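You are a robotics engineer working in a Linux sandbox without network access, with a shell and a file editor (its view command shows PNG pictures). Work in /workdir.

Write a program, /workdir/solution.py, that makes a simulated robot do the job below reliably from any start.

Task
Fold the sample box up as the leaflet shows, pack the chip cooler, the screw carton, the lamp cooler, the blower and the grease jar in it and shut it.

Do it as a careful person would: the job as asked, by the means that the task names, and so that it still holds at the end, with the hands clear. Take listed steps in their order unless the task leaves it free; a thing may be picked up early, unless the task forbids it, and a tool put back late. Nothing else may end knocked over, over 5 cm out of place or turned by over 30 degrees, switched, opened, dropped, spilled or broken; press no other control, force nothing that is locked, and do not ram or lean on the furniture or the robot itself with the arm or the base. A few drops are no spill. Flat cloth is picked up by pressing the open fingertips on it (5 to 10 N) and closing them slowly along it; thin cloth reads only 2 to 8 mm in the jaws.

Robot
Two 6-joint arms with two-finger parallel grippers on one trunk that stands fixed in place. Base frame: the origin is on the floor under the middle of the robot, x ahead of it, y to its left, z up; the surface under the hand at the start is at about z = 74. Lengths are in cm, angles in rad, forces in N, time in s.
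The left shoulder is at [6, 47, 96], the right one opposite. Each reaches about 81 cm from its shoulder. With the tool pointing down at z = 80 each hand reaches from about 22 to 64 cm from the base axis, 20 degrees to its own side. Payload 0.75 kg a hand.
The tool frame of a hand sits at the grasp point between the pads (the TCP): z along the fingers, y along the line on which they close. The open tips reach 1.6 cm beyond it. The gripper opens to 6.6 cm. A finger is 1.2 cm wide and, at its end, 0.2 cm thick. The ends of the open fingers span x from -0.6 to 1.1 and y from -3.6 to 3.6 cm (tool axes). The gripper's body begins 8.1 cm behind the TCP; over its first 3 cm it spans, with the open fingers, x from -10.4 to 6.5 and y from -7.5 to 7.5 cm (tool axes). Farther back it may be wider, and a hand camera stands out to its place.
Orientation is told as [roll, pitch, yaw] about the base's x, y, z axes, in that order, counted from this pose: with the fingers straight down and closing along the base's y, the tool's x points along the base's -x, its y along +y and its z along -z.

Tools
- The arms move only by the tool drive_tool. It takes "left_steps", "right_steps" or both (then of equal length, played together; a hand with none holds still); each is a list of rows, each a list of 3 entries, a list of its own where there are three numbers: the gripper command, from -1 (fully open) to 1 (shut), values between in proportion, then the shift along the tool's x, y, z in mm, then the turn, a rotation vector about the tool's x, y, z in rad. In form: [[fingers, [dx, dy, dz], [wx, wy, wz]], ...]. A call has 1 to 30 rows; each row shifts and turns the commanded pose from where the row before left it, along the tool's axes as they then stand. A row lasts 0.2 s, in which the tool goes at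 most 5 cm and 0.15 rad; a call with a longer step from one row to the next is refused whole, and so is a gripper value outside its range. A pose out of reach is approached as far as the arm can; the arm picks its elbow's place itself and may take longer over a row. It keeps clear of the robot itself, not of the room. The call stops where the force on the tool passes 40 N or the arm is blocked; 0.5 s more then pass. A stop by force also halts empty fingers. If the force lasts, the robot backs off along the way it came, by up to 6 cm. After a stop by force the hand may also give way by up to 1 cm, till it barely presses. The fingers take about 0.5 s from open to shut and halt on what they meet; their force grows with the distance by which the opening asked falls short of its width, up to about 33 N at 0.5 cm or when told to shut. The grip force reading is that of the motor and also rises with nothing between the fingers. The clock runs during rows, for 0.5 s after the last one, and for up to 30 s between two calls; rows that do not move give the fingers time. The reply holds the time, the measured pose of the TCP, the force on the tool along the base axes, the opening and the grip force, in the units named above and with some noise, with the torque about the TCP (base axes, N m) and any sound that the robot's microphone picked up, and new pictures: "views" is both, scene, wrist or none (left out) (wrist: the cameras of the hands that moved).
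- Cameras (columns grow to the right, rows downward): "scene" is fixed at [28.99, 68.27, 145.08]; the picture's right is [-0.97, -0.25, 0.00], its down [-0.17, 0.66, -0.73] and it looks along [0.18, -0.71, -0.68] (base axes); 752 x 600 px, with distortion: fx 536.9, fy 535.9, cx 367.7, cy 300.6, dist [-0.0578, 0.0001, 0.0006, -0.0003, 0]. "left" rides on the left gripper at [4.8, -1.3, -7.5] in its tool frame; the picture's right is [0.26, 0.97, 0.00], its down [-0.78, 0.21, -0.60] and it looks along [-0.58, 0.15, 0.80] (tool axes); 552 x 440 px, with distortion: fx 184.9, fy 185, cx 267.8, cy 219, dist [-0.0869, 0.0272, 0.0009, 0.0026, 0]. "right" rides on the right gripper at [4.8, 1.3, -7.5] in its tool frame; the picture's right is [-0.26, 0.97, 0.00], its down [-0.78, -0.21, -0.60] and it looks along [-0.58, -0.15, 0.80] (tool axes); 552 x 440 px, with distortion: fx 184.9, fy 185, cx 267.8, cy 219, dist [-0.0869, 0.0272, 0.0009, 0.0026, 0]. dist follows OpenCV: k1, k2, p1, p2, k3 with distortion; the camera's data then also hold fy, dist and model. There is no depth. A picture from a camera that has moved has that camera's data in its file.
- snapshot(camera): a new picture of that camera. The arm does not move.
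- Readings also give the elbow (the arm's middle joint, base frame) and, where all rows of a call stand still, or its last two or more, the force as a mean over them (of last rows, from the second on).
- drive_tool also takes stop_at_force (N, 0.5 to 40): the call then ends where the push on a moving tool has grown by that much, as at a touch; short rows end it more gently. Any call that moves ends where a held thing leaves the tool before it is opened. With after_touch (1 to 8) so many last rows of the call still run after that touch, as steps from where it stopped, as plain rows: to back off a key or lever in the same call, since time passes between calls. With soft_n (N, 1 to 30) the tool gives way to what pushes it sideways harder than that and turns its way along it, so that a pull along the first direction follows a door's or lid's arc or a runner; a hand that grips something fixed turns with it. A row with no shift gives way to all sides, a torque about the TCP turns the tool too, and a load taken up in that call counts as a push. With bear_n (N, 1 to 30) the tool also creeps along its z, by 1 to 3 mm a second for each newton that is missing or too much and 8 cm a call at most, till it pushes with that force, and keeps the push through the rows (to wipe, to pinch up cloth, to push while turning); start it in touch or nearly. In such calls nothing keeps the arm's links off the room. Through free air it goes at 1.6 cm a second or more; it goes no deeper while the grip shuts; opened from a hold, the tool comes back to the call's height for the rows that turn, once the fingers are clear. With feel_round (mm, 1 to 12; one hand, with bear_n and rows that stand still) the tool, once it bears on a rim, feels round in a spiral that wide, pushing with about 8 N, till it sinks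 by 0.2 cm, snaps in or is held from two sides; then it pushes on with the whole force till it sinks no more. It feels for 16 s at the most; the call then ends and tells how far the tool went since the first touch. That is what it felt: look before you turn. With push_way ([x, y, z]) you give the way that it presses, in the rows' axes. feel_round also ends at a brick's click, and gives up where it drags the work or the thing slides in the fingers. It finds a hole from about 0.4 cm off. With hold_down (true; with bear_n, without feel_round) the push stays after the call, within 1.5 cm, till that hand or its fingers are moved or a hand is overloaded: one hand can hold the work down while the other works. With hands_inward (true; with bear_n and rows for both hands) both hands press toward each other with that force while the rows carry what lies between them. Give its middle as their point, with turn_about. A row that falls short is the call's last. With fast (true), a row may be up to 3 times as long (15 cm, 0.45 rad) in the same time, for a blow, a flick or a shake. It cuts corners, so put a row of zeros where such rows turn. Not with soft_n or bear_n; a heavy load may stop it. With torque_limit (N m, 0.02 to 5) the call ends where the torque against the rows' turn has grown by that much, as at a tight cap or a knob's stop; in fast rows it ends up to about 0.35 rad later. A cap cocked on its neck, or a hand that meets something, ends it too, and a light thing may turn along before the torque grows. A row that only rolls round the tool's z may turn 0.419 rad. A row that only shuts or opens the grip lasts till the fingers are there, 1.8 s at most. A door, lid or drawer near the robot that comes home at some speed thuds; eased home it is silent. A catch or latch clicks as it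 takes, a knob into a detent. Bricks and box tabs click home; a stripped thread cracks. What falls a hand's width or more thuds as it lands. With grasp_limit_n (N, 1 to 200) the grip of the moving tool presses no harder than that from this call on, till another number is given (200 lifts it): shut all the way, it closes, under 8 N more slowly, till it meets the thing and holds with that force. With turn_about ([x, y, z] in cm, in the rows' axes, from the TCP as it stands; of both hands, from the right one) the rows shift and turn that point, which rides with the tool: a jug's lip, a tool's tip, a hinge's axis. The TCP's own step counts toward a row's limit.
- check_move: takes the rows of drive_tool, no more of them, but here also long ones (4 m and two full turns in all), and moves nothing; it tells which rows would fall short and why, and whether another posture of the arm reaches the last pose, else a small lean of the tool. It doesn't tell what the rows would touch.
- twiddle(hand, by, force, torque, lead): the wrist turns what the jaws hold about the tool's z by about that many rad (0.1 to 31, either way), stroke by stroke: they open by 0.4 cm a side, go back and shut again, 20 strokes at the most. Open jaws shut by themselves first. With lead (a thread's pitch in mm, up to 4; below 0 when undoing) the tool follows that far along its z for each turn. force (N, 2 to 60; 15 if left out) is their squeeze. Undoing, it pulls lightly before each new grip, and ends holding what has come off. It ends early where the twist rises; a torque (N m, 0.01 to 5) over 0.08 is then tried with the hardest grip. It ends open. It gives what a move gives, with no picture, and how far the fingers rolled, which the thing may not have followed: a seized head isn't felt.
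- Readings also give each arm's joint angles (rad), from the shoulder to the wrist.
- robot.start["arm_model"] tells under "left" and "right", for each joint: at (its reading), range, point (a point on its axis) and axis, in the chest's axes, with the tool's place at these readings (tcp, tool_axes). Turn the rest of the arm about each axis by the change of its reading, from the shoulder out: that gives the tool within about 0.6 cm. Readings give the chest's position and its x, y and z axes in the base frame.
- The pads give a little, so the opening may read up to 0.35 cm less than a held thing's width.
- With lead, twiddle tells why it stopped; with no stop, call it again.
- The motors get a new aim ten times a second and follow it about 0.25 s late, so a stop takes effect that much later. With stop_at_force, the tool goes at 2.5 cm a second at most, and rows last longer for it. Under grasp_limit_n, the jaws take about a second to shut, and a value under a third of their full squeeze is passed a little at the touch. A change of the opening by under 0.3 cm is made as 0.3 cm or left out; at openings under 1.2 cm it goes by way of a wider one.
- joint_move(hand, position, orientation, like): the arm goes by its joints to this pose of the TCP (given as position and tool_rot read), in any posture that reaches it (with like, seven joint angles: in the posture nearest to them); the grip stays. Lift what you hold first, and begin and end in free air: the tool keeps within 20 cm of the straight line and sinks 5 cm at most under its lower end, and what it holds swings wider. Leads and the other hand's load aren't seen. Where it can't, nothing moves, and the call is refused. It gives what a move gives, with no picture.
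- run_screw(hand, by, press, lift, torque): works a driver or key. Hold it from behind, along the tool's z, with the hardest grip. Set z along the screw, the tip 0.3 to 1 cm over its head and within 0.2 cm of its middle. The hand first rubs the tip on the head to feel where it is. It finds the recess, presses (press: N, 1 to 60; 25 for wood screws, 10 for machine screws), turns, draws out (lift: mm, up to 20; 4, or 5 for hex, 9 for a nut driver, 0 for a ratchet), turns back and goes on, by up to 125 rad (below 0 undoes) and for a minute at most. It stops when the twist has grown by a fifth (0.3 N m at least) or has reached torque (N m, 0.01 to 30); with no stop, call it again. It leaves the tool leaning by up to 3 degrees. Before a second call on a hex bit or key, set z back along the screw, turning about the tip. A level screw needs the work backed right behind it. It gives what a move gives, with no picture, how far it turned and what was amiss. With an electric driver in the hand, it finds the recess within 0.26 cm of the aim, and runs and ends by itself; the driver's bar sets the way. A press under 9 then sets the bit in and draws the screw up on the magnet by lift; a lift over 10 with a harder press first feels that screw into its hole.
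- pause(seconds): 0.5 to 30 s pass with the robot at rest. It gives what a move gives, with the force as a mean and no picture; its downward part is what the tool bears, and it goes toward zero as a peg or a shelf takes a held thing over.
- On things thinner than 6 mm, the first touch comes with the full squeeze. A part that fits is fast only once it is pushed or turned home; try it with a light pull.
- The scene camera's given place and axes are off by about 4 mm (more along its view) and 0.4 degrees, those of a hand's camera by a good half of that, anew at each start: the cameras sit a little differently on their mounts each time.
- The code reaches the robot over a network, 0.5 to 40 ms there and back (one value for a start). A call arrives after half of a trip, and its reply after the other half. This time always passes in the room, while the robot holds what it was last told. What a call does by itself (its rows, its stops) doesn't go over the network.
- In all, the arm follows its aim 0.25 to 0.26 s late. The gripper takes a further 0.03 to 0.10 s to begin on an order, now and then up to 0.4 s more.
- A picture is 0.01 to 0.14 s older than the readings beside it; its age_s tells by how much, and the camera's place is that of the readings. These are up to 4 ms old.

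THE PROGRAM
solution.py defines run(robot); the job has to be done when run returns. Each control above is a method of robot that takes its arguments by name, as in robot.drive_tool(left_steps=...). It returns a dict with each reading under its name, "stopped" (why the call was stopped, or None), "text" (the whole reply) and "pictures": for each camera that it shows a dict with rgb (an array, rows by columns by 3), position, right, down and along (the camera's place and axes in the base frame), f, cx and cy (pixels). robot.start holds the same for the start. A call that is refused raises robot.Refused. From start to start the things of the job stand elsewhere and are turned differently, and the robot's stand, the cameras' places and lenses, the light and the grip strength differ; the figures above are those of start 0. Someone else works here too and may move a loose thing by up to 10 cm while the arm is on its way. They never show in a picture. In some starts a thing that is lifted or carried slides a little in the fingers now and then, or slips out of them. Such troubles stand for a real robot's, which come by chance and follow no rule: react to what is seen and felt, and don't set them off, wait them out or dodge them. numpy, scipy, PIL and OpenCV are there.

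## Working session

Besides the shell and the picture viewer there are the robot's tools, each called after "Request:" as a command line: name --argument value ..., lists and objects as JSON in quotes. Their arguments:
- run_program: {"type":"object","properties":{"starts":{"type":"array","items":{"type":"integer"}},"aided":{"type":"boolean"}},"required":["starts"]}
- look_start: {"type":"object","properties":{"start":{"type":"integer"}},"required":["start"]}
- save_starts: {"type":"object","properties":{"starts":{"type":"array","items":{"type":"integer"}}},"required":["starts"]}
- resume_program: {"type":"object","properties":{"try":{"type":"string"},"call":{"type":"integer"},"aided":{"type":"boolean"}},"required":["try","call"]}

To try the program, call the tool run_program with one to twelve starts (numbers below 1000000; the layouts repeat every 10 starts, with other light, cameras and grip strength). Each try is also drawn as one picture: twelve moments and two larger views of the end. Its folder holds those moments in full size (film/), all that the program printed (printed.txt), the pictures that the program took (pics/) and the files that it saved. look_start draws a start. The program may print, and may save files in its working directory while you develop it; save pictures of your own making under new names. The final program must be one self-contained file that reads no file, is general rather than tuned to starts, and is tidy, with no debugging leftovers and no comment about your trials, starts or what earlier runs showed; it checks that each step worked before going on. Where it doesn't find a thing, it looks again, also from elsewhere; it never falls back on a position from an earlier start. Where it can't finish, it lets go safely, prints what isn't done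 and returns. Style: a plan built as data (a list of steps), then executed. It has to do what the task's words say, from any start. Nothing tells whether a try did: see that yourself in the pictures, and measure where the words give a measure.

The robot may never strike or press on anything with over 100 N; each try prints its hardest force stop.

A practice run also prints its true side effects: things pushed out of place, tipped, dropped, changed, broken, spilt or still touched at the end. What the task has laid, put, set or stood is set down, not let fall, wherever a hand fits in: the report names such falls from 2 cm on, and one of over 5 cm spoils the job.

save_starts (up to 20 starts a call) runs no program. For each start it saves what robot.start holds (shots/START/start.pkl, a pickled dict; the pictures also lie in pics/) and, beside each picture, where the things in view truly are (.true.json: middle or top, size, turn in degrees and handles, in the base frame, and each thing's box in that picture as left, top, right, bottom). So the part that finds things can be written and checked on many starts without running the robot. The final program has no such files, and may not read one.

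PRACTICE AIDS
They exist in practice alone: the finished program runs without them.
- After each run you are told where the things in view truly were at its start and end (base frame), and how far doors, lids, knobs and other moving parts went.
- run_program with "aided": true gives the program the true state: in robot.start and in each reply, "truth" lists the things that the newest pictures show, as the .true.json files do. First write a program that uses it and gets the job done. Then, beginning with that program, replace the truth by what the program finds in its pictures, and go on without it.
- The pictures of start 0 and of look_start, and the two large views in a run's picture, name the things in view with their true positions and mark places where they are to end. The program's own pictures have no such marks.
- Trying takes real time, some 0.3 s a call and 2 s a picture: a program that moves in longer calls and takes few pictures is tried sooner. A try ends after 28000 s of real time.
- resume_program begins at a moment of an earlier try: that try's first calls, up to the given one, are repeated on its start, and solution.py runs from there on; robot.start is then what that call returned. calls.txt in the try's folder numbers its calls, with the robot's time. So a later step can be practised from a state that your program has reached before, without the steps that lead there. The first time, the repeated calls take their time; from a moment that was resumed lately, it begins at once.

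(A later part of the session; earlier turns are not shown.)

```bash
cd /workdir/dev; cat room.py walls.py plan.py dbg.py dry.py n l
```

```text
STAND_X, STAND_Z, TABLE_EDGE, LEAFLET_X = 18.3, 83.3, 28.3, 66.0


def hand_boxes(side):
    """The hand behind its fingers as boxes in the tool frame: rail, camera, drive housing, wrist."""
    return np.array([[[-2.5, -7.5, -9.5], [2.0, 7.5, -7.0]],
                     [[2.0, -1.4 * side - 1, -9.0], [6.4, -1.4 * side + 1, -6.8]],
                     [[-11.5, -2.3, -12.5], [-2.0, 2.3, -8.5]],
                     [[-3.0, -3.2, -22.0], [3.0, 3.2, -9.5]]])


def hand_points(side):
    return np.array([lo + (hi - lo) * np.array(k) / 2 for lo, hi in hand_boxes(side) for k in np.ndindex(3, 3, 3)])


def body_gap(T, side, P):
    """How far points stay from the hand's body."""
    Q = xf(inv(T), P)[:, None]
    lo, hi = hand_boxes(side).transpose(1, 0, 2)
    return np.linalg.norm(np.maximum(np.maximum(lo - Q, Q - hi), 0), axis=2).min()


def finger_gap(T, gap, P):
    """About how far points stay from the fingers; below zero they are inside one."""
    x, y, z = xf(inv(T), P).T
    back = 1.6 - z
    return np.max([-back, back - 9, gap / 2 - np.abs(y), 0.94 * (np.abs(y) - gap / 2 - np.minimum(0.2 + 0.36 * back, 2.4)),
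                   0.96 * (np.abs(x - 0.38) - np.minimum(0.53 + 0.3 * back, 2.5))], 0).min()


def panel_points(pitch=1.0):
    out = [np.c_[EDGES[:, :3]]]
    for i, P in enumerate(OUTLINES):
        G = np.stack(np.meshgrid(*[np.arange(a + pitch / 2, b, pitch) for a, b in zip(P.min(0), P.max(0))]), -1).reshape(-1, 2)
        G = G[within(P, G)]
        out.append(np.c_[np.full(len(G), i), G])
    return np.vstack(out)


SKIN = panel_points()


def skin(F, without=()):
    """Points all over the box for panel frames F, leaving out the named panels."""
    S = SKIN[~np.isin(SKIN[:, 0], [IX.get(n, -1) for n in without])]
    M = F[S[:, 0].astype(int)]
    return M[:, :3, 0] * S[:, 1:2] + M[:, :3, 1] * S[:, 2:3] + M[:, :3, 3]


def short_of(value, wanted, unit=1.0):
    return max(0.0, (wanted - value) / unit) ** 2


def strain(arm, T, things=None):
    """How awkward a pose is for an arm: about 1 for each limit that it comes near."""
    q, over = arm.joints(T, None)
    P = xf(T, hand_points(arm.side))
    cost = short_of(-over, 9, 3) + short_of(q[4], 0.4, 0.15) + short_of(1.9, q[4], 0.15) + short_of(1.1, q[1], 0.07)
    cost += short_of(2.7, abs(q[5]), 0.2) + short_of(1.6, abs(q[3]), 0.6) + short_of(room_gap(P), 2.5, 1)
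    if things is not None:
        cost += short_of(body_gap(T, arm.side, things), 2, 1)
    return cost


def effort(arm, poses, things=None):
    """The mean strain along a path, and much more where a wrist joint would have to pass its end."""
    turns = np.diff([arm.joints(T, None)[0] for T in poses], axis=0)
    return np.mean([strain(arm, T, things) for T in poses]) + 20 * np.any(np.abs(turns) > 3.0)


def room_gap(P):
    """How far points stay from the table, the robot's stand and the leaflet."""
    x, y, z = P.T
    leaflet = np.maximum(np.abs(y) - 23, 0.9 * (LEAFLET_X + 0.4 * (z - TABLE) - x))
    return np.min([z - TABLE, np.maximum(x - STAND_X, z - STAND_Z), leaflet])


def arm_line(arm, q):
    """Points along the forearm and the hand."""
    E, W, T, _ = arm.chain.links(q + arm.offsets)
    return np.vstack([np.linspace(E, W, 8), np.linspace(W, xf(T, [0, 0, -9]), 4)[1:]])


def crowding(arm, T, other, poses):
    """About 1 where an arm at this pose comes too near the other arm at any of its poses."""
    swept = np.vstack([np.vstack([xf(P, hand_points(other.side)), arm_line(other, other.joints(P, None)[0])]) for P in poses])
    return short_of(body_gap(T, arm.side, swept), 5, 1.5) + short_of(cdist(arm_line(arm, arm.joints(T, None)[0]), swept).min(), 10, 2)


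def clearance(arm, q, gap, things, other):
    """The least distance of an arm from the room, the given points and the other arm."""
    T, line = arm.true(q), arm_line(arm, q)
    P = xf(T, np.vstack([hand_points(arm.side), [[0.38, y * gap / 2, 1.6] for y in (-1, 1)]]))
    Q = np.vstack([xf(other.aim, hand_points(other.side)), other.aim[:3, 3]])
    far = arm_line(other, other.q_aim)
    return min(room_gap(P), body_gap(T, arm.side, things), finger_gap(T, gap, things), cdist(line[:8], things).min() - 4,
               body_gap(T, arm.side, Q) - 2, body_gap(T, arm.side, far) - 5, cdist(line, far).min() - 10)


def crease(F, name, at):
    """Frame on a crease: x runs out along the flat flap, z is the normal of the panel it hangs on."""
    parent, p, d, _ = PANELS[name]
    return F[IX[parent]] @ pose(rz(math.atan2(d[1], d[0])), (p[0], at, 0) if d[0] else (at, p[1], 0))


def astride(H, u, w, lean, gap, flip, finger=-1):
    """Tool pose with the jaws across a crease, leaning inward, the inner (-1) or outer (1) fingertip at (u, w)."""
    R = ry(-rad(lean)) @ frame([0, 0, -1], [flip, 0, 0])
    w += 0.2 * max(0.0, -finger * math.sin(rad(lean)))
    return H @ tip_pose(R, [u, 0, w], TIP + [0, finger * flip * gap / 2, 0])
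def on_inner(front, curl, d, off=0.0):
    """Where a point lies across the front crease: d along the inner wall and off its outer face."""
    rim = np.interp(curl, [0, 26, 123, 180], [0, 12, 14, 75])
    a = np.radians([front, front + rim, front + curl, front + curl - 90])
    return np.array([np.cos(a), np.sin(a)]) @ [WALL, 0.67, d, off]


def pinch_inner(front, curl):
    return *on_inner(front, curl, 2.9), front + curl - 90, 0


def squeeze_inner(front, curl, lean):
    """The station at which one fingertip bears on the inner wall and the other on the front wall."""
    u, w = on_inner(front, curl, 3.4, CARD / 2)
    a = rad(front)
    return u, w, lean, min(5.5, (CARD / 2 - u * math.sin(a) + w * math.cos(a)) / math.sin(a - rad(lean)))


class Builder(Folder):
    """The folds for which one hand holds the box down while the other works."""

    def slants(s, arm, at, tilts):
        """Ways of pointing a hand at a place, from about the side of its shoulder."""
        azimuth = math.degrees(math.atan2(*(at - arm.chain.S)[1::-1]))
        return [frame(lean(azimuth + turn, tilt), lean(azimuth + turn + roll, 90))
                for tilt in tilts for turn in (-50, -25, 0, 25, 50) for roll in (0, 45, 90, 135, 180, 225, 270, 315)]

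    def hold(s, arm, y, work):
        """Presses the box's floor on the table with shut fingertips, clear of the other hand's poses."""
        other, things = s.other(arm), s.things(['base'])
        swept = np.vstack([np.vstack([xf(T, hand_points(other.side)), arm_line(other, other.joints(T, None)[0])]) for T in work])

        def cost(T):
            return strain(arm, T, things) + short_of(body_gap(T, arm.side, swept), 6, 1.5) + short_of(finger_gap(T, 0, things), 1.5, 0.7) + \
                short_of(cdist(arm_line(arm, arm.joints(T, None)[0]), swept).min(), 10, 2) + 3 * (1 + T[2, 2])
        spots = xf(s.box.pose, [[x, y, FLOOR] for x in (-2, 1)])
        T = min((tip_pose(R, p) for p in spots for R in s.slants(arm, p, (10, 22, 34))), key=cost)
        note('hold', arm.hand, round(cost(T), 1), 'tilt', round(math.degrees(math.acos(-T[2, 2]))))
        T = inv(s.box.pose) @ T
        s.go(arm, raised(s.box.pose @ T, 8), width=0, rest=1)
        s.look(arm)
        T = s.box.pose @ T
        T = raised(T, 0.5 * abs(T[2, 0]) + 0.2 * abs(T[2, 1]))
        s.rig.move({arm: raised(T, 1.0)}, free=True)
        s.rig.move({arm: T}, speed=0.4)
        s.rig.move({arm: [T] * 3}, push={arm: [0, 0, -20]})
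        where(s, arm, 'held')

    def unhold(s, arm):
        s.rig.move({arm: [arm.aim] * 2}, push={arm: [0, 0, 0]})
        s.rig.move({arm: raised(arm.aim, 8)})

    def ear_sweep(s, name, R, first, last):
        """Tool poses that take a fingertip round with an ear's outer face."""
        spot = np.sign(np.mean(OUTLINES[IX[name]], 0)) * [HX + 2.8, 12.7]
        return [tip_pose(R, xf(s.box.frames(**{name: a})[IX[name]], [*spot, -0.8])) for a in np.linspace(first, last, 2 + int(abs(last - first) / 20))]

    def fold_ears(s, end, rest):
        """Turns in the two ears at one end of the box."""
        arm, names, ways = s.right if end == 'front' else s.left, ['far_' + end, 'near_' + end], {}
        inward = s.box.pose[:3, 1] * (1 if end == 'front' else -1)
        for name in names:
            things, spots = s.things([name]), [T[:3, 3] for T in s.ear_sweep(name, np.eye(3), -15, 130)[::2]]

            def cost(R):
                poses = [tip_pose(R, p + TIP) for p in spots]
                return sum(strain(arm, T, things) + short_of(finger_gap(T, 0, things), 1.0, 0.5) for T in poses) + \
                    strain(arm, backed(poses[0], 7)) + 6 * abs(R[:, 2] @ s.box.pose[:3, 0]) + 2 * short_of(R[:, 2] @ inward, 0.55, 0.3)
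            ways[name] = min(s.slants(arm, spots[1], (25, 35, 45)), key=cost)
            note('ear', name, round(cost(ways[name]), 1), np.round(s.box.pose[:3, :3].T @ ways[name], 1).T.tolist())
        s.hold(s.other(arm), 5.0 if end == 'front' else -5.0, [T for n in names for T in s.ear_sweep(n, ways[n], -15, 130)[::2]])
        for name in names:
            bend = bend_for(rest) - 5
            for attempt in range(4):
                path = s.ear_sweep(name, ways[name], s.box[name] - 18, bend)
                s.go(arm, backed(path[0], 6), width=0)
                s.rig.move({arm: path}, speed=1.2)
                where(s, arm, name)
                back = s.ear_sweep(name, ways[name], bend, rest - 20)
                s.rig.move({arm: back + [raised(back[-1], 7)]}, speed=2.5, rest=1)
                s.box.expect(name, rest, 20)
                s.box.expect(PANELS[name][0], s.box[PANELS[name][0]], 4)
                s.look(arm, slid=0.5)
                if s.box[name] > rest - 7:
                    break
                bend = min(bend + 8, 168)
            else:
                raise Failed(f'the {name} ear does not stay in')
        s.unhold(s.other(arm))

    def set_upright(s, name):
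        """Pinches a side upright once more, so that it stays as steep as its crease allows."""
        s.take_wall(s.left, [name])
        s.leave_wall(s.left)
        s.look(s.left)

    def front_path(s, at, flip, stations, finger):
        H = crease(s.box.frames(), 'front', at)
        return [astride(H, *station, flip, finger) for station in stations]

    def front_stance(s, spots, stations, finger):
        things = s.things(['front', 'rim', 'inner'])

        def cost(option):
            path = s.front_path(*option, stations, finger)
            return 3 * effort(s.right, path, things) + 0.02 * option[0] ** 2
        best = min([(at, flip) for at in spots for flip in FLIPS], key=cost)
        note('front', best, round(cost(best), 1))
        return best

    def scoop_front(s):
        """Tips the box by its near side so that a finger gets under the front flap, and pinches the flap."""
        arm = s.right
        scoop = [(13.5, 0.9, -45, 6), (9.3, 0.9, -45, 6), (*on_inner(20, 25, 2.9, CARD / 2), -45, 6)]
        stance = s.front_stance((-5, -3), scoop + [pinch_inner(5, 60), pinch_inner(5, 110)], 1)
        for attempt in range(4):
            s.go(arm, raised(s.front_path(*stance, scoop[:1], 1)[0], 5), width=6)
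            _, T = s.take_wall(s.left, ['near'])
            s.rig.move({s.left: s.tipped(T, 13 + 2 * attempt)}, speed=1.2)
            s.rig.move({arm: s.front_path(*stance, scoop[:2], 1)}, speed=1.2, rest=1, views='scene')
            where(s, arm, 'under')
            s.rig.move({arm: s.front_path(*stance, scoop[2:], 1), s.left: T}, speed=1.0)
            s.rig.move({arm: s.front_path(*stance, [pinch_inner(20, 25)] * 4, 1)}, width=np.linspace(4.5, 0, 4), grasp_limit_n=200, rest=1, views='scene')
            where(s, arm, 'pinched')
            s.leave_wall(s.left)
            if arm.gap > 0.08:
                for name, angle in (('front', 20), ('rim', 12), ('inner', 12)):
                    s.box.expect(name, angle, 8)
                return stance
            s.rig.move({arm: backed(arm.aim, 6)}, width=6)
            s.look(arm, s.left)
        raise Failed('the front flap could not be lifted off the table')

    def raise_front(s, place):
        """Creases the rim and the front wall by the pinched flap, and lets it back to where it stays."""
        arm, stance = s.right, s.scoop_front()
        path = [pinch_inner(*a) for a in ((20, 25), (8, 60), (5, 85), (5, 110), (15, 75), (40, 60), (65, 50), (32, 55))]
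        s.box.state[:3] = place
        s.rig.move({arm: s.front_path(*stance, path[:5], 1)}, speed=1.5)
        where(s, arm, 'curled')
        s.hold(s.left, 4.0, s.front_path(*stance, path[4:7], 1))
        stance = xf(inv(s.box.pose) @ arm.aim, TIP)[0], stance[1]
        s.rig.move({arm: s.front_path(*stance, path[5:7], 1)}, speed=1.2)
        where(s, arm, 'upright')
        s.rig.move({arm: s.front_path(*stance, path[7:], 1)}, speed=1.6)
        s.rig.move({arm: arm.aim}, width=3, rest=1)
        s.rig.move({arm: backed(arm.aim, 5)}, rest=1)
        for name, angle in (('front', 30), ('rim', 5), ('inner', 40)):
            s.box.expect(name, angle, 10)
        s.look(arm, slid=0.5)

    def roll_front(s):
        """Rolls the inner wall over the ears as the front wall rises, and squeezes it till its tabs click home."""
        arm = s.right
        rise = [(*on_inner(f, c, d, off), -50, g) for f, c, d, off, g in ((s.box['front'], 45, 1.3, 1.2, 0), (s.box['front'], 45, 1.3, 0.2, 0), (50, 48, 1.2, 0.2, 0), (70, 50, 1.4, 0.2, 3), (84, 54, 2.4, 0.2, 4.4))]
        rise += [squeeze_inner(*a) for a in ((88, 60, -52), (89, 78, -46), (90, 92, -38))]
        down = [squeeze_inner(*a) for a in ((90, 115, -26), (90, 135, -16), (90, 155, -8), (90, 178, 0))]
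        stance = 4.0, -1
        if not s.left.push.any():
            s.hold(s.left, 4.0, s.front_path(*stance, rise[::2], -1))
        s.go(arm, backed(s.front_path(*stance, rise[:1], -1)[0], 5), width=0, rest=1)
        s.rig.move({arm: s.front_path(*stance, rise[:-2], -1)}, width=[g[3] for g in rise[:-2]], speed=1.0, grasp_limit_n=200)
        s.rig.move({arm: s.front_path(*stance, rise[-2:], -1)}, width=[g[3] for g in rise[-2:]], speed=1.0, push={arm: [0, 0, -6]})
        where(s, arm, 'level')
        for name, angle in (('front', 90), ('rim', 9), ('inner', 80), ('near_front', 92), ('far_front', 92)):
            s.box.expect(name, angle, 4)
        poses = s.front_path(*stance, down, -1)
        s.unhold(s.left)
        s.take_wall(s.left, ['far'])
        s.leave_wall(s.left)
        s.take_wall(s.left, ['near'], lambda handle, T: crowding(s.left, T, arm, poses[-1:]))
        s.rig.move({arm: poses}, width=[g[3] for g in down], speed=1.0, rest=1)
        for squeeze in range(6):
            s.rig.move({arm: poses[-1]}, width=0, rest=2, push={arm: [0, 0, 0]})
            where(s, arm, 'shut')
            if arm.gap < 1.0:
                break
        s.leave_wall(s.left)
        for name, angle in (('rim', 55), ('inner', 122), ('near', 88), ('far', 88)):
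            s.box.expect(name, angle, 4)

    def rim_press(s, pinch):
        """The easiest pose in which the left fingertips press on the rim beside the right hand's pinch, and its cost."""
        poses = [s.box.pose @ tip_pose(frame(lean(0, slant), [flip, 0, 0]), [x, 0.7 - HY, WALL + 0.6])
                 for x in (-8, -6.5) for slant in (4, 12, 20, 28) for flip in FLIPS]
        costs = [strain(s.left, P) + crowding(s.left, P, s.right, [pinch]) for P in [s.left.pressing(T, 13 * (T[:3, 2] + [0, 0, -1])) for T in poses]]
        return poses[np.argmin(costs)], min(costs)

    def seat_front(s, place):
        """Presses the rim down, beside the light pinch that keeps the inner wall in, till both tabs click."""
        left, right = s.left, s.right
        s.drag(right, place)
        (T, cost), clicks = s.rim_press(right.aim), s.rig.clicks
        note('press', round(cost, 1), np.round(T[:3, 2], 2))
        s.go(left, raised(T, 5), width=0, rest=1)
        s.look(left, slid=0.5)
        T = s.rim_press(right.aim)[0]
        for attempt in range(5):
            spot = moved(T, s.box.pose[:3, 1] * (0, 0, 0.4, -0.4, 0)[attempt])
            s.rig.move({left: raised(spot, 1.5)}, push={left: [0, 0, 0]})
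            s.rig.move({left: raised(spot, 0.3)}, speed=0.7)
            s.rig.move({left: [spot] * 3}, push={left: (11 + attempt / 2) * (T[:3, 2] + [0, 0, -1])})
            s.rig.move({right: right.aim}, width=1.4, grasp_limit_n=200, push={right: [0, 0, -4]}, rest=2)
            where(s, left, 'pressed')
            for width, limit in ((0, 7), (1.5, 200), (0, 200)):
                if s.rig.clicks < clicks + 2:
                    s.rig.move({right: right.aim}, width=width, grasp_limit_n=limit, rest=2)
                    where(s, right, f'jaws {width}')
            if s.rig.clicks >= clicks + 2:
                break
        s.rig.move({left: raised(spot, 4)}, push={left: [0, 0, 0]})
        s.leave_wall(right)
        if s.rig.clicks < clicks + 2:
            raise Failed('the tabs of the front wall did not click')
        for name, angle in (('front', 89.5), ('rim', 81), ('inner', 98.5), ('near', 89), ('far', 89), ('near_front', 89.6), ('far_front', 89.6)):
            s.box.expect(name, angle, 0)
        s.look(left, right, slid=0.5)
class Job(Closer):
    def release(s):
        s.unhold(s.right)
        s.park(s.left)


ENDS, FRONT, SEAT, LID = (40, 10, 0), (39, 4, -5), (42, 1, -15), (41, -1, 0)
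PLAN = [
    ('survey',),
    ('find_goods',),
    ('lift_side', 'near', 26),
    ('turn_side', 'near', (44, 21, 4)),
    ('lift_side', 'far', 36, (42, 20, 3)),
    ('turn_side', 'far', (38, 21, 2)),
    ('move_box', ENDS),
    ('fold_ears', 'front', 88),
    ('fold_ears', 'back', 88),
    ('set_upright', 'far'),
    ('raise_front', FRONT),
    ('roll_front',),
    ('seat_front', SEAT),
    ('raise_lid', LID),
    ('fold_flap', 'near_wing', 84),
    ('fold_flap', 'far_wing', 84),
    ('fold_flap', 'tuck', 45),
    ('release',),
    ('pack', 'chip cooler'),
    ('pack', 'screw carton'),
    ('pack', 'lamp cooler'),
    ('pack', 'blower'),
    ('pack', 'grease jar'),
    ('lower_lid',),
    ('tuck_in',),
]
import pickle,base64,zlib
TN={'near':'left side','far':'right side','near_front':'left front ear','far_front':'right front ear','near_back':'left back ear','far_back':'right back ear','front':'front wall','rim':'wall top','inner':'inner wall','back':'back wall','lid':'lid','near_wing':'left lid wing','far_wing':'right lid wing','tuck':'lid flap'}
TQ=np.zeros(15); TB=[0,0,0]; SHOTS=[]; BENCH=[]
def tq(r):
    for t in r.get('truth',[]):
        if t['name']=='sample box': TB[:]=[*t['centre'][:2],t['yaw']]
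        for k,v in TN.items():
            if t['name']=='sample box '+v: TQ[IX[k]]=t['now']
    return TQ
SH=dict(zip(NAMES,'B n f nF fF nB fB F R I K L nW fW T'.split()))
def angles(q): return ' '.join(f"{SH[n]}{v:.0f}" for n,v in zip(NAMES,q) if abs(v)>1)
LINES=[]; TEXT=[]
def note(*a):
    line=f"{BENCH[0].rig.last['time_s']:.0f} "+' '.join(map(str,a)); LINES.append(line)

def seen(s,sights,count,share,tries):
    q=tq(s.rig.robot.lasttruth); b=s.box.state
    note(f"look#{len(SHOTS)} {count} {share:.2f}{'' if tries==1 else ' x%d'%tries} {np.round(b[:3],1)} {angles(b[3:])} | d{np.round(b[:3]-TB,1)} {angles(q)}")
    SHOTS.append(dict(state=b.copy(),doubt=s.box.doubt.copy(),truth=(list(TB),q.copy()),views=[dict(png=cv2.imencode('.png',v.view.rgb)[1],T=v.view.T,K=v.view.K,d=v.view.d) for v in sights]))
def spotted(s,view,name,place,quality):
    t=[t for t in s.rig.robot.lasttruth.get('truth',[]) if t['name']==name]
    if SPOT: note('see',view.arm.hand[0] if view.arm else 's',name[:4],f'{quality:.2f}',None if place is None else np.round(place,1),*([np.round(t[0]['centre'],1),t[0]['yaw'],'tilt%s'%t[0].get('tilt')] if t else []))
SPOT=False
def tell(s,a,H,flip,tag):
    T=inv(H)@a.now; i,o=[xf(T,[.38,k*flip*a.gap/2,1.6])[::2] for k in(-1,1)]; r=s.rig.last
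    note(f"{tag} {np.round(i,1)} {np.round(o,1)} gap{a.gap} g{r[a.hand+'_grip_force']} F{np.round(a.force)}",angles(tq(r)),np.round(TB,1),'STOP' if r['stopped'] else '')
def torques(s,a,tag):
    r=s.rig.last; J=a.chain.jacobian(a.q); tau=J[:3].T@a.force/100+J[3:].T@np.array(r[a.hand+'_torque']); qc=a.chain.ik(a.cmd,a.q)[0]
    note(tag,'tau',np.round(tau,2),'K*dq',np.round((a.q-qc)*a.STIFF,2),'g',np.round(a.weight(a.q)[1:5],1),'way',a.way,'lever',np.round(J[2,1:3]),'err',np.round((a.q-a.q_aim)*1e3))
def where(s,a,tag):
    r=s.rig.last; B=inv(s.box.pose)
    note(f"{tag} {a.hand[0]} tip{np.round(xf(B@a.now,TIP),1)} err{np.round(xf(B@a.now,TIP)-xf(B@a.aim,TIP),1)} gap{a.gap} g{r[a.hand+'_grip_force']} F{np.round(a.force)}"+(f" o{s.other(a).force[2]:.0f}/{s.other(a).read[2,3]:.2f}" if s.other(a).push.any() else ''),angles(tq(r)),np.round(TB,1),'STOP' if r['stopped'] else '')
class Spy:
    def __init__(s,robot): s.robot=robot; s.start=robot.start; s.Refused=robot.Refused; s.lasttruth={}
    def __getattr__(s,k):
        f=getattr(s.robot,k)
        def call(**kw):
            r=f(**kw)
            if 'truth' in r: s.lasttruth=r; tq(r)
            if r.get('stopped'): note('STOP',r['stopped'][:90])
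            odd={a:b for a,b in r.items() if a not in s.start and a not in('stopped','truth','text','pictures','taken') and 'mean' not in a and 'allow' not in a and not a.startswith('stopped')}
            if odd: note('ODD',k,str(odd)[:250])
            return r
        return call
def dump(o):
    if isinstance(o,(Arm,Rig,Bench,Box,Chain)): return {'@':type(o).__name__,**{k:dump(v) for k,v in o.__dict__.items() if k not in('robot','last','left','right','arms')}}
    return o
def checkpoint(s,k):
    pickle.dump(dict(step=k,time=s.rig.last['time_s'],bench=dump(s),arms={h:dump(a) for h,a in s.rig.arms.items()},TQ=TQ,TB=TB),open(f'ck{k}.pkl','wb'))
def load(d):
    if isinstance(d,dict) and '@' in d:
        o=object.__new__(Job if d['@']=='Job' else globals()[d['@']]); o.__dict__.update({k:load(v) for k,v in d.items() if k!='@'}); return o
    return d
def restore(robot,blob):
    c=pickle.loads(zlib.decompress(base64.b64decode(blob))); s=load(c['bench']); g=s.rig
    g.robot,g.last,g.arms=robot,robot.start,{h:load(a) for h,a in c['arms'].items()}
    s.goods=getattr(s,'goods',{})
    g.clicks=getattr(g,'clicks',0); s.left,s.right=g.left,g.right=g.arms['left'],g.arms['right']; TQ[:]=c['TQ']; TB[:]=c['TB']
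    for a in g.arms.values(): a.update(robot.start); a.finger=0; a.unsure=bool(np.abs(a.push).sum()==0 and (a.width>6 or a.now[2,3]>84))
    return s,c['step']
def run(robot):
    np.set_printoptions(suppress=True,linewidth=200)
    robot=Spy(robot)
    s,k0=restore(robot,BLOB) if BLOB else (Job(robot),0)
    BENCH[:]=[s]; SHOTS.clear(); LINES.clear()
    try:
        for k,(name,*args) in list(enumerate(PLAN))[k0:UNTIL]:
            note('==',k,name,*args); getattr(s,name)(*args); checkpoint(s,k+1)
    except Failed as e: print('FAILED',e)
    finally:
        pickle.dump(SHOTS,open('shots.pkl','wb')); open('notes.txt','w').write('\n'.join(LINES)+'\n')
        if VERBOSE: print('\n'.join(LINES[-3:]))
import os
HERE=os.path.dirname(os.path.abspath(__file__))
exec(open(HERE+"/off.py").read())
exec(open(HERE+"/dbg.py").read())
OUT=[]
def note(*a): OUT.append(' '.join(map(str,a)))
def where(*a): pass
tell=spotted=where
def bench(run,k):
    raw=open(rundir(run)+f'/ck{k}.pkl','rb').read()
    s,_=restore(Fake(1),base64.b64encode(zlib.compress(raw)))
    def move(paths,width=None,push=None,**o):
        for a,p in paths.items():
            a.q=a.q_aim=a.joints(p[-1] if isinstance(p,list) else p,None)[0]
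            if push and a in push: a.push=np.array(push[a],float)
        return dict(stopped=None)
    s.rig.move=move; s.rig.settle=lambda a:None; s.rig.insist=lambda *a,**k:0; s.look=lambda *a,**k:1; s.go=lambda a,T,**k:move({a:T})
    for a in (s.left,s.right): a.gap=0.2
    return s
#!/bin/bash
# prints notes of the latest (or given) run
d=$(ls -d /workdir/runs/${1:-}* | tail -1); echo $d; cut -c1-${W:-190} $d/notes.txt | sed 's/np.float64//g; s/  */ /g; s/\[ /[/g; s/ \]/]/g; s/stopped in row/row/; s/: the force on the tool passed its limit at 40 N.*//'
#!/bin/bash
W=${W:-230} $(dirname $0)/n $1 | sed 's/n[89]. f[89]. nF[89]. fF[89]. //g; s/F[89]. R[78]. I[0-9]* //g; s/nB8. fB8. //g'
```

```bash
cd /workdir/dev; cat track.py; ls ../runs | tail -20
```

```text
def sides_of(P):
    return [(P[k % len(P)], P[(k + 1) % len(P)]) for k in range(6)]


FACES = np.array([[[[*a, z], [*b, z]] for a, b in sides_of(P)] for P in OUTLINES for z in (-CARD / 2, CARD / 2)])
OWNER = np.repeat(np.arange(len(NAMES)), 2)


def cut_edges():
    """The blank's cut edges, which are brown: panel, both ends and the outward normal."""
    out = []
    for i, P in enumerate(OUTLINES):
        for a, b in sides_of(P)[:len(P)]:
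            n = unit([b[1] - a[1], a[0] - b[0]])
            if not any(within(Q, ((a + b) / 2 + 0.03 * n)[None])[0] for Q in OUTLINES):
                out.append([i, *a, 0, *b, 0, *n, 0])
    out = np.array(out)
    return out[:, 0].astype(int), out[:, 1:].reshape(-1, 3, 3)


CUT_OWNER, CUT_LINES = cut_edges()


def units(V):
    return V / (np.linalg.norm(V, axis=-1, keepdims=True) + 1e-12)


def cover(F, eye, rays):
    """How deep (rad) each ray lies within the box's silhouette; below zero it misses the box."""
    M = F[OWNER]
    V = np.einsum('fij,fekj->kefi', M[:, :3, :3], FACES) + M[:, :3, 3] - eye
    N = units(np.cross(V[0], V[1])) * np.sign(np.sum(M[:, :3, 2] * V[0, 0], 1))[:, None]
    return (N.astype(np.float32).reshape(-1, 3) @ rays.T).reshape(6, len(M), -1).min(0).max(0)


def off_cut(F, eye, rays):
    """How far (rad) each ray passes from the nearest cut edge that faces the camera."""
    M = F[CUT_OWNER]
    A, B, out = np.einsum('fij,fkj->kfi', M[:, :3, :3], CUT_LINES)
    A, B = A + M[:, :3, 3] - eye, B + M[:, :3, 3] - eye
    facing = np.sum(out * units(A + B), 1) < 0.1
    A, B = units(A[facing]), units(B[facing])
    N = units(np.cross(A, B))
    beyond = np.minimum(0, np.minimum(np.cross(N, A) @ rays.T, np.cross(B, N) @ rays.T))
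    return np.hypot(N @ rays.T, beyond).min(0, initial=1.0)


class Sight:
    """What a picture tells of the box: rays to card and table, to their boundary and to brown edges."""

    def __init__(s, view):
        s.view, s.eye, s.pixel = view, view.T[:3, 3], 1 / view.K[0, 0]
        f = cv2.GaussianBlur(view.rgb.astype(np.float32), (0, 0), 1.0)
        rows, cols = np.mgrid[4:f.shape[0] - 4:7, 4:f.shape[1] - 4:7].reshape(2, -1)
        label, (rays, near) = view.card[rows, cols], s.cast(np.c_[cols, rows])
        keep = near & (np.abs(label) > 0.5)
        s.grid, s.label = rays[keep], label[keep]
        tint = f[..., 1] - f[..., 0]
        uv, n = s.ridges(np.hypot(*np.gradient(tint)), tint, 4.0)
        inside = uv - 4 * n
        good = (sample(view.green, uv + 3 * n) > 0.8) & (sample(view.card, inside) > 0.3) & (sample(view.light, uv - 2 * n) > 70)
        uv, n = [v[good][::1 + good.sum() // 600] for v in (uv, n)]
        (s.edge, near), beyond = s.cast(uv), s.cast(uv + 2 * n)[0]
        s.edge, s.beyond = s.edge[near], beyond[near]
        s.band = np.linalg.norm(s.edge - s.beyond, axis=1)
        warm = (f[..., 0] - f[..., 2]) / (f[..., 0] + 20)
        thin = cv2.morphologyEx(np.maximum(warm, -0.03), cv2.MORPH_TOPHAT, np.ones((13, 13), np.uint8))
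        crest = (thin > 0.08) & (view.light > 50) & (view.white < 220) & (thin >= 0.9 * cv2.dilate(thin, np.ones((3, 3), np.uint8)))
        uv = np.argwhere(crest)[:, ::-1]
        s.brown = s.cast(uv[::1 + len(uv) // 400])[0]

    def cast(s, uv):
        """Unit rays through pixels, and whether they meet the table where the work goes on."""
        d = units(s.view.rays(uv)) if len(uv) else np.zeros((0, 3))
        P = s.eye + d * ((TABLE - s.eye[2]) / np.minimum(d[:, 2], -1e-3))[:, None]
        return d.astype(np.float32), (P[:, 0] > 15) & (P[:, 0] < np.where(np.abs(P[:, 1]) < 24, 65, 72)) & (np.abs(P[:, 1]) < 61)

    @staticmethod
    def ridges(slope, tint, least):
        """Pixels where the tint changes fastest, and the way in which it grows."""
        at = np.argwhere(slope > least)
        uv = at[:, ::-1].astype(float)
        n = units(np.stack(np.gradient(tint)[::-1], -1)[at[:, 0], at[:, 1]])
        a, b, c = [sample(slope, uv + k * n) for k in (-1, 0, 1)]
        top = (b >= a) & (b > c)
        return (uv + n * ((c - a) / (2 * (2 * b - a - c) + 1e-6))[:, None])[top], n[top]

    def score(s, F, blur):
        near = np.exp(-(off_cut(F, s.eye, s.brown) / blur) ** 2).sum()
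        return s.label[cover(F, s.eye, s.grid) > 0].sum() + 0.15 * near

    def misses(s, F):
        return np.r_[cover(F, s.eye, s.beyond) + s.band, off_cut(F, s.eye, s.brown)] / s.pixel


class Box:
    """The box's place (x, y, yaw) and its crease angles, as last seen or expected."""

    def __init__(s, place):
        s.state = np.r_[place, np.zeros(len(NAMES))]
        s.doubt = np.zeros(len(s.state))

    def __getitem__(s, name):
        return s.state[3 + IX[name]]

    def expect(s, name, angle, doubt):
        s.state[3 + IX[name]], s.doubt[3 + IX[name]] = angle, doubt

    @property
    def pose(s):
        return box_pose(*s.state[:3])

    def frames(s, state=None, **angles):
        state = (s.state if state is None else state).copy()
        for name, angle in angles.items():
            state[3 + IX[name]] = angle
        return panel_frames(box_pose(*state[:3]), state[3:])

    def fit(s, sights, slid=1.5):
        """Fits the state to the sights; returns how many boundary points agree with it, and their share."""
        s.doubt[:3] = slid, slid, 3 * slid
        free, start = np.flatnonzero(s.doubt > 0), s.state.copy()
        doubt = s.doubt[free]

        def state(x):
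            full = start.copy()
            full[free] += x * doubt
            return full

        def worth(x, blur):
            F = s.frames(state(x))
            return sum(v.score(F, blur) for v in sights) - 1.5 * x @ x
        x = np.zeros(len(free))
        for size, blur in ((0.7, 0.06), (0.5, 0.05), (0.25, 0.03), (0.1, 0.02)):
            for k in np.flatnonzero(np.r_[[True] * 3, doubt[3:] > 4]):
                x = max((x + size * j * np.eye(len(x))[k] for j in range(-3, 4)), key=lambda c: worth(c, blur))
        for scale in (4.0, 1.5, 0.8):
            def residuals(c):
                F = s.frames(state(c))
                m = np.concatenate([v.misses(F) for v in sights]) / scale
                return np.r_[0.5 * m / np.sqrt(1 + m * m / 4), c]
            x = least_squares(residuals, x, jac=lambda c: slopes(residuals, c, 0.004), max_nfev=8).x
        J = slopes(residuals, x, 0.02)
        s.state, s.spread = state(x), np.zeros(len(start))
        s.spread[free] = np.sqrt(np.diag(np.linalg.inv(J.T @ J))) * doubt
        s.doubt[free] = np.clip(3 * s.spread[free], 2, doubt)
        F = s.frames()
        m = np.abs(np.concatenate([v.misses(F)[:len(v.edge)] for v in sights]))
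        return np.sum(m < 2), np.sum(m < 2) / max(1, np.sum(m < 20))


def slopes(f, x, step):
    y = f(x)
    return np.array([(f(x + step * e) - y) / step for e in np.eye(len(x))]).T
072_start1
073_start1
074_start1
075_start0
075_start11
075_start2
075_start3
075_start4
075_start5
075_start6
075_start7
075_start8
075_start9
076_start1
077_start0
077_start2
077_start3
077_start4
077_start7
077_start8
```

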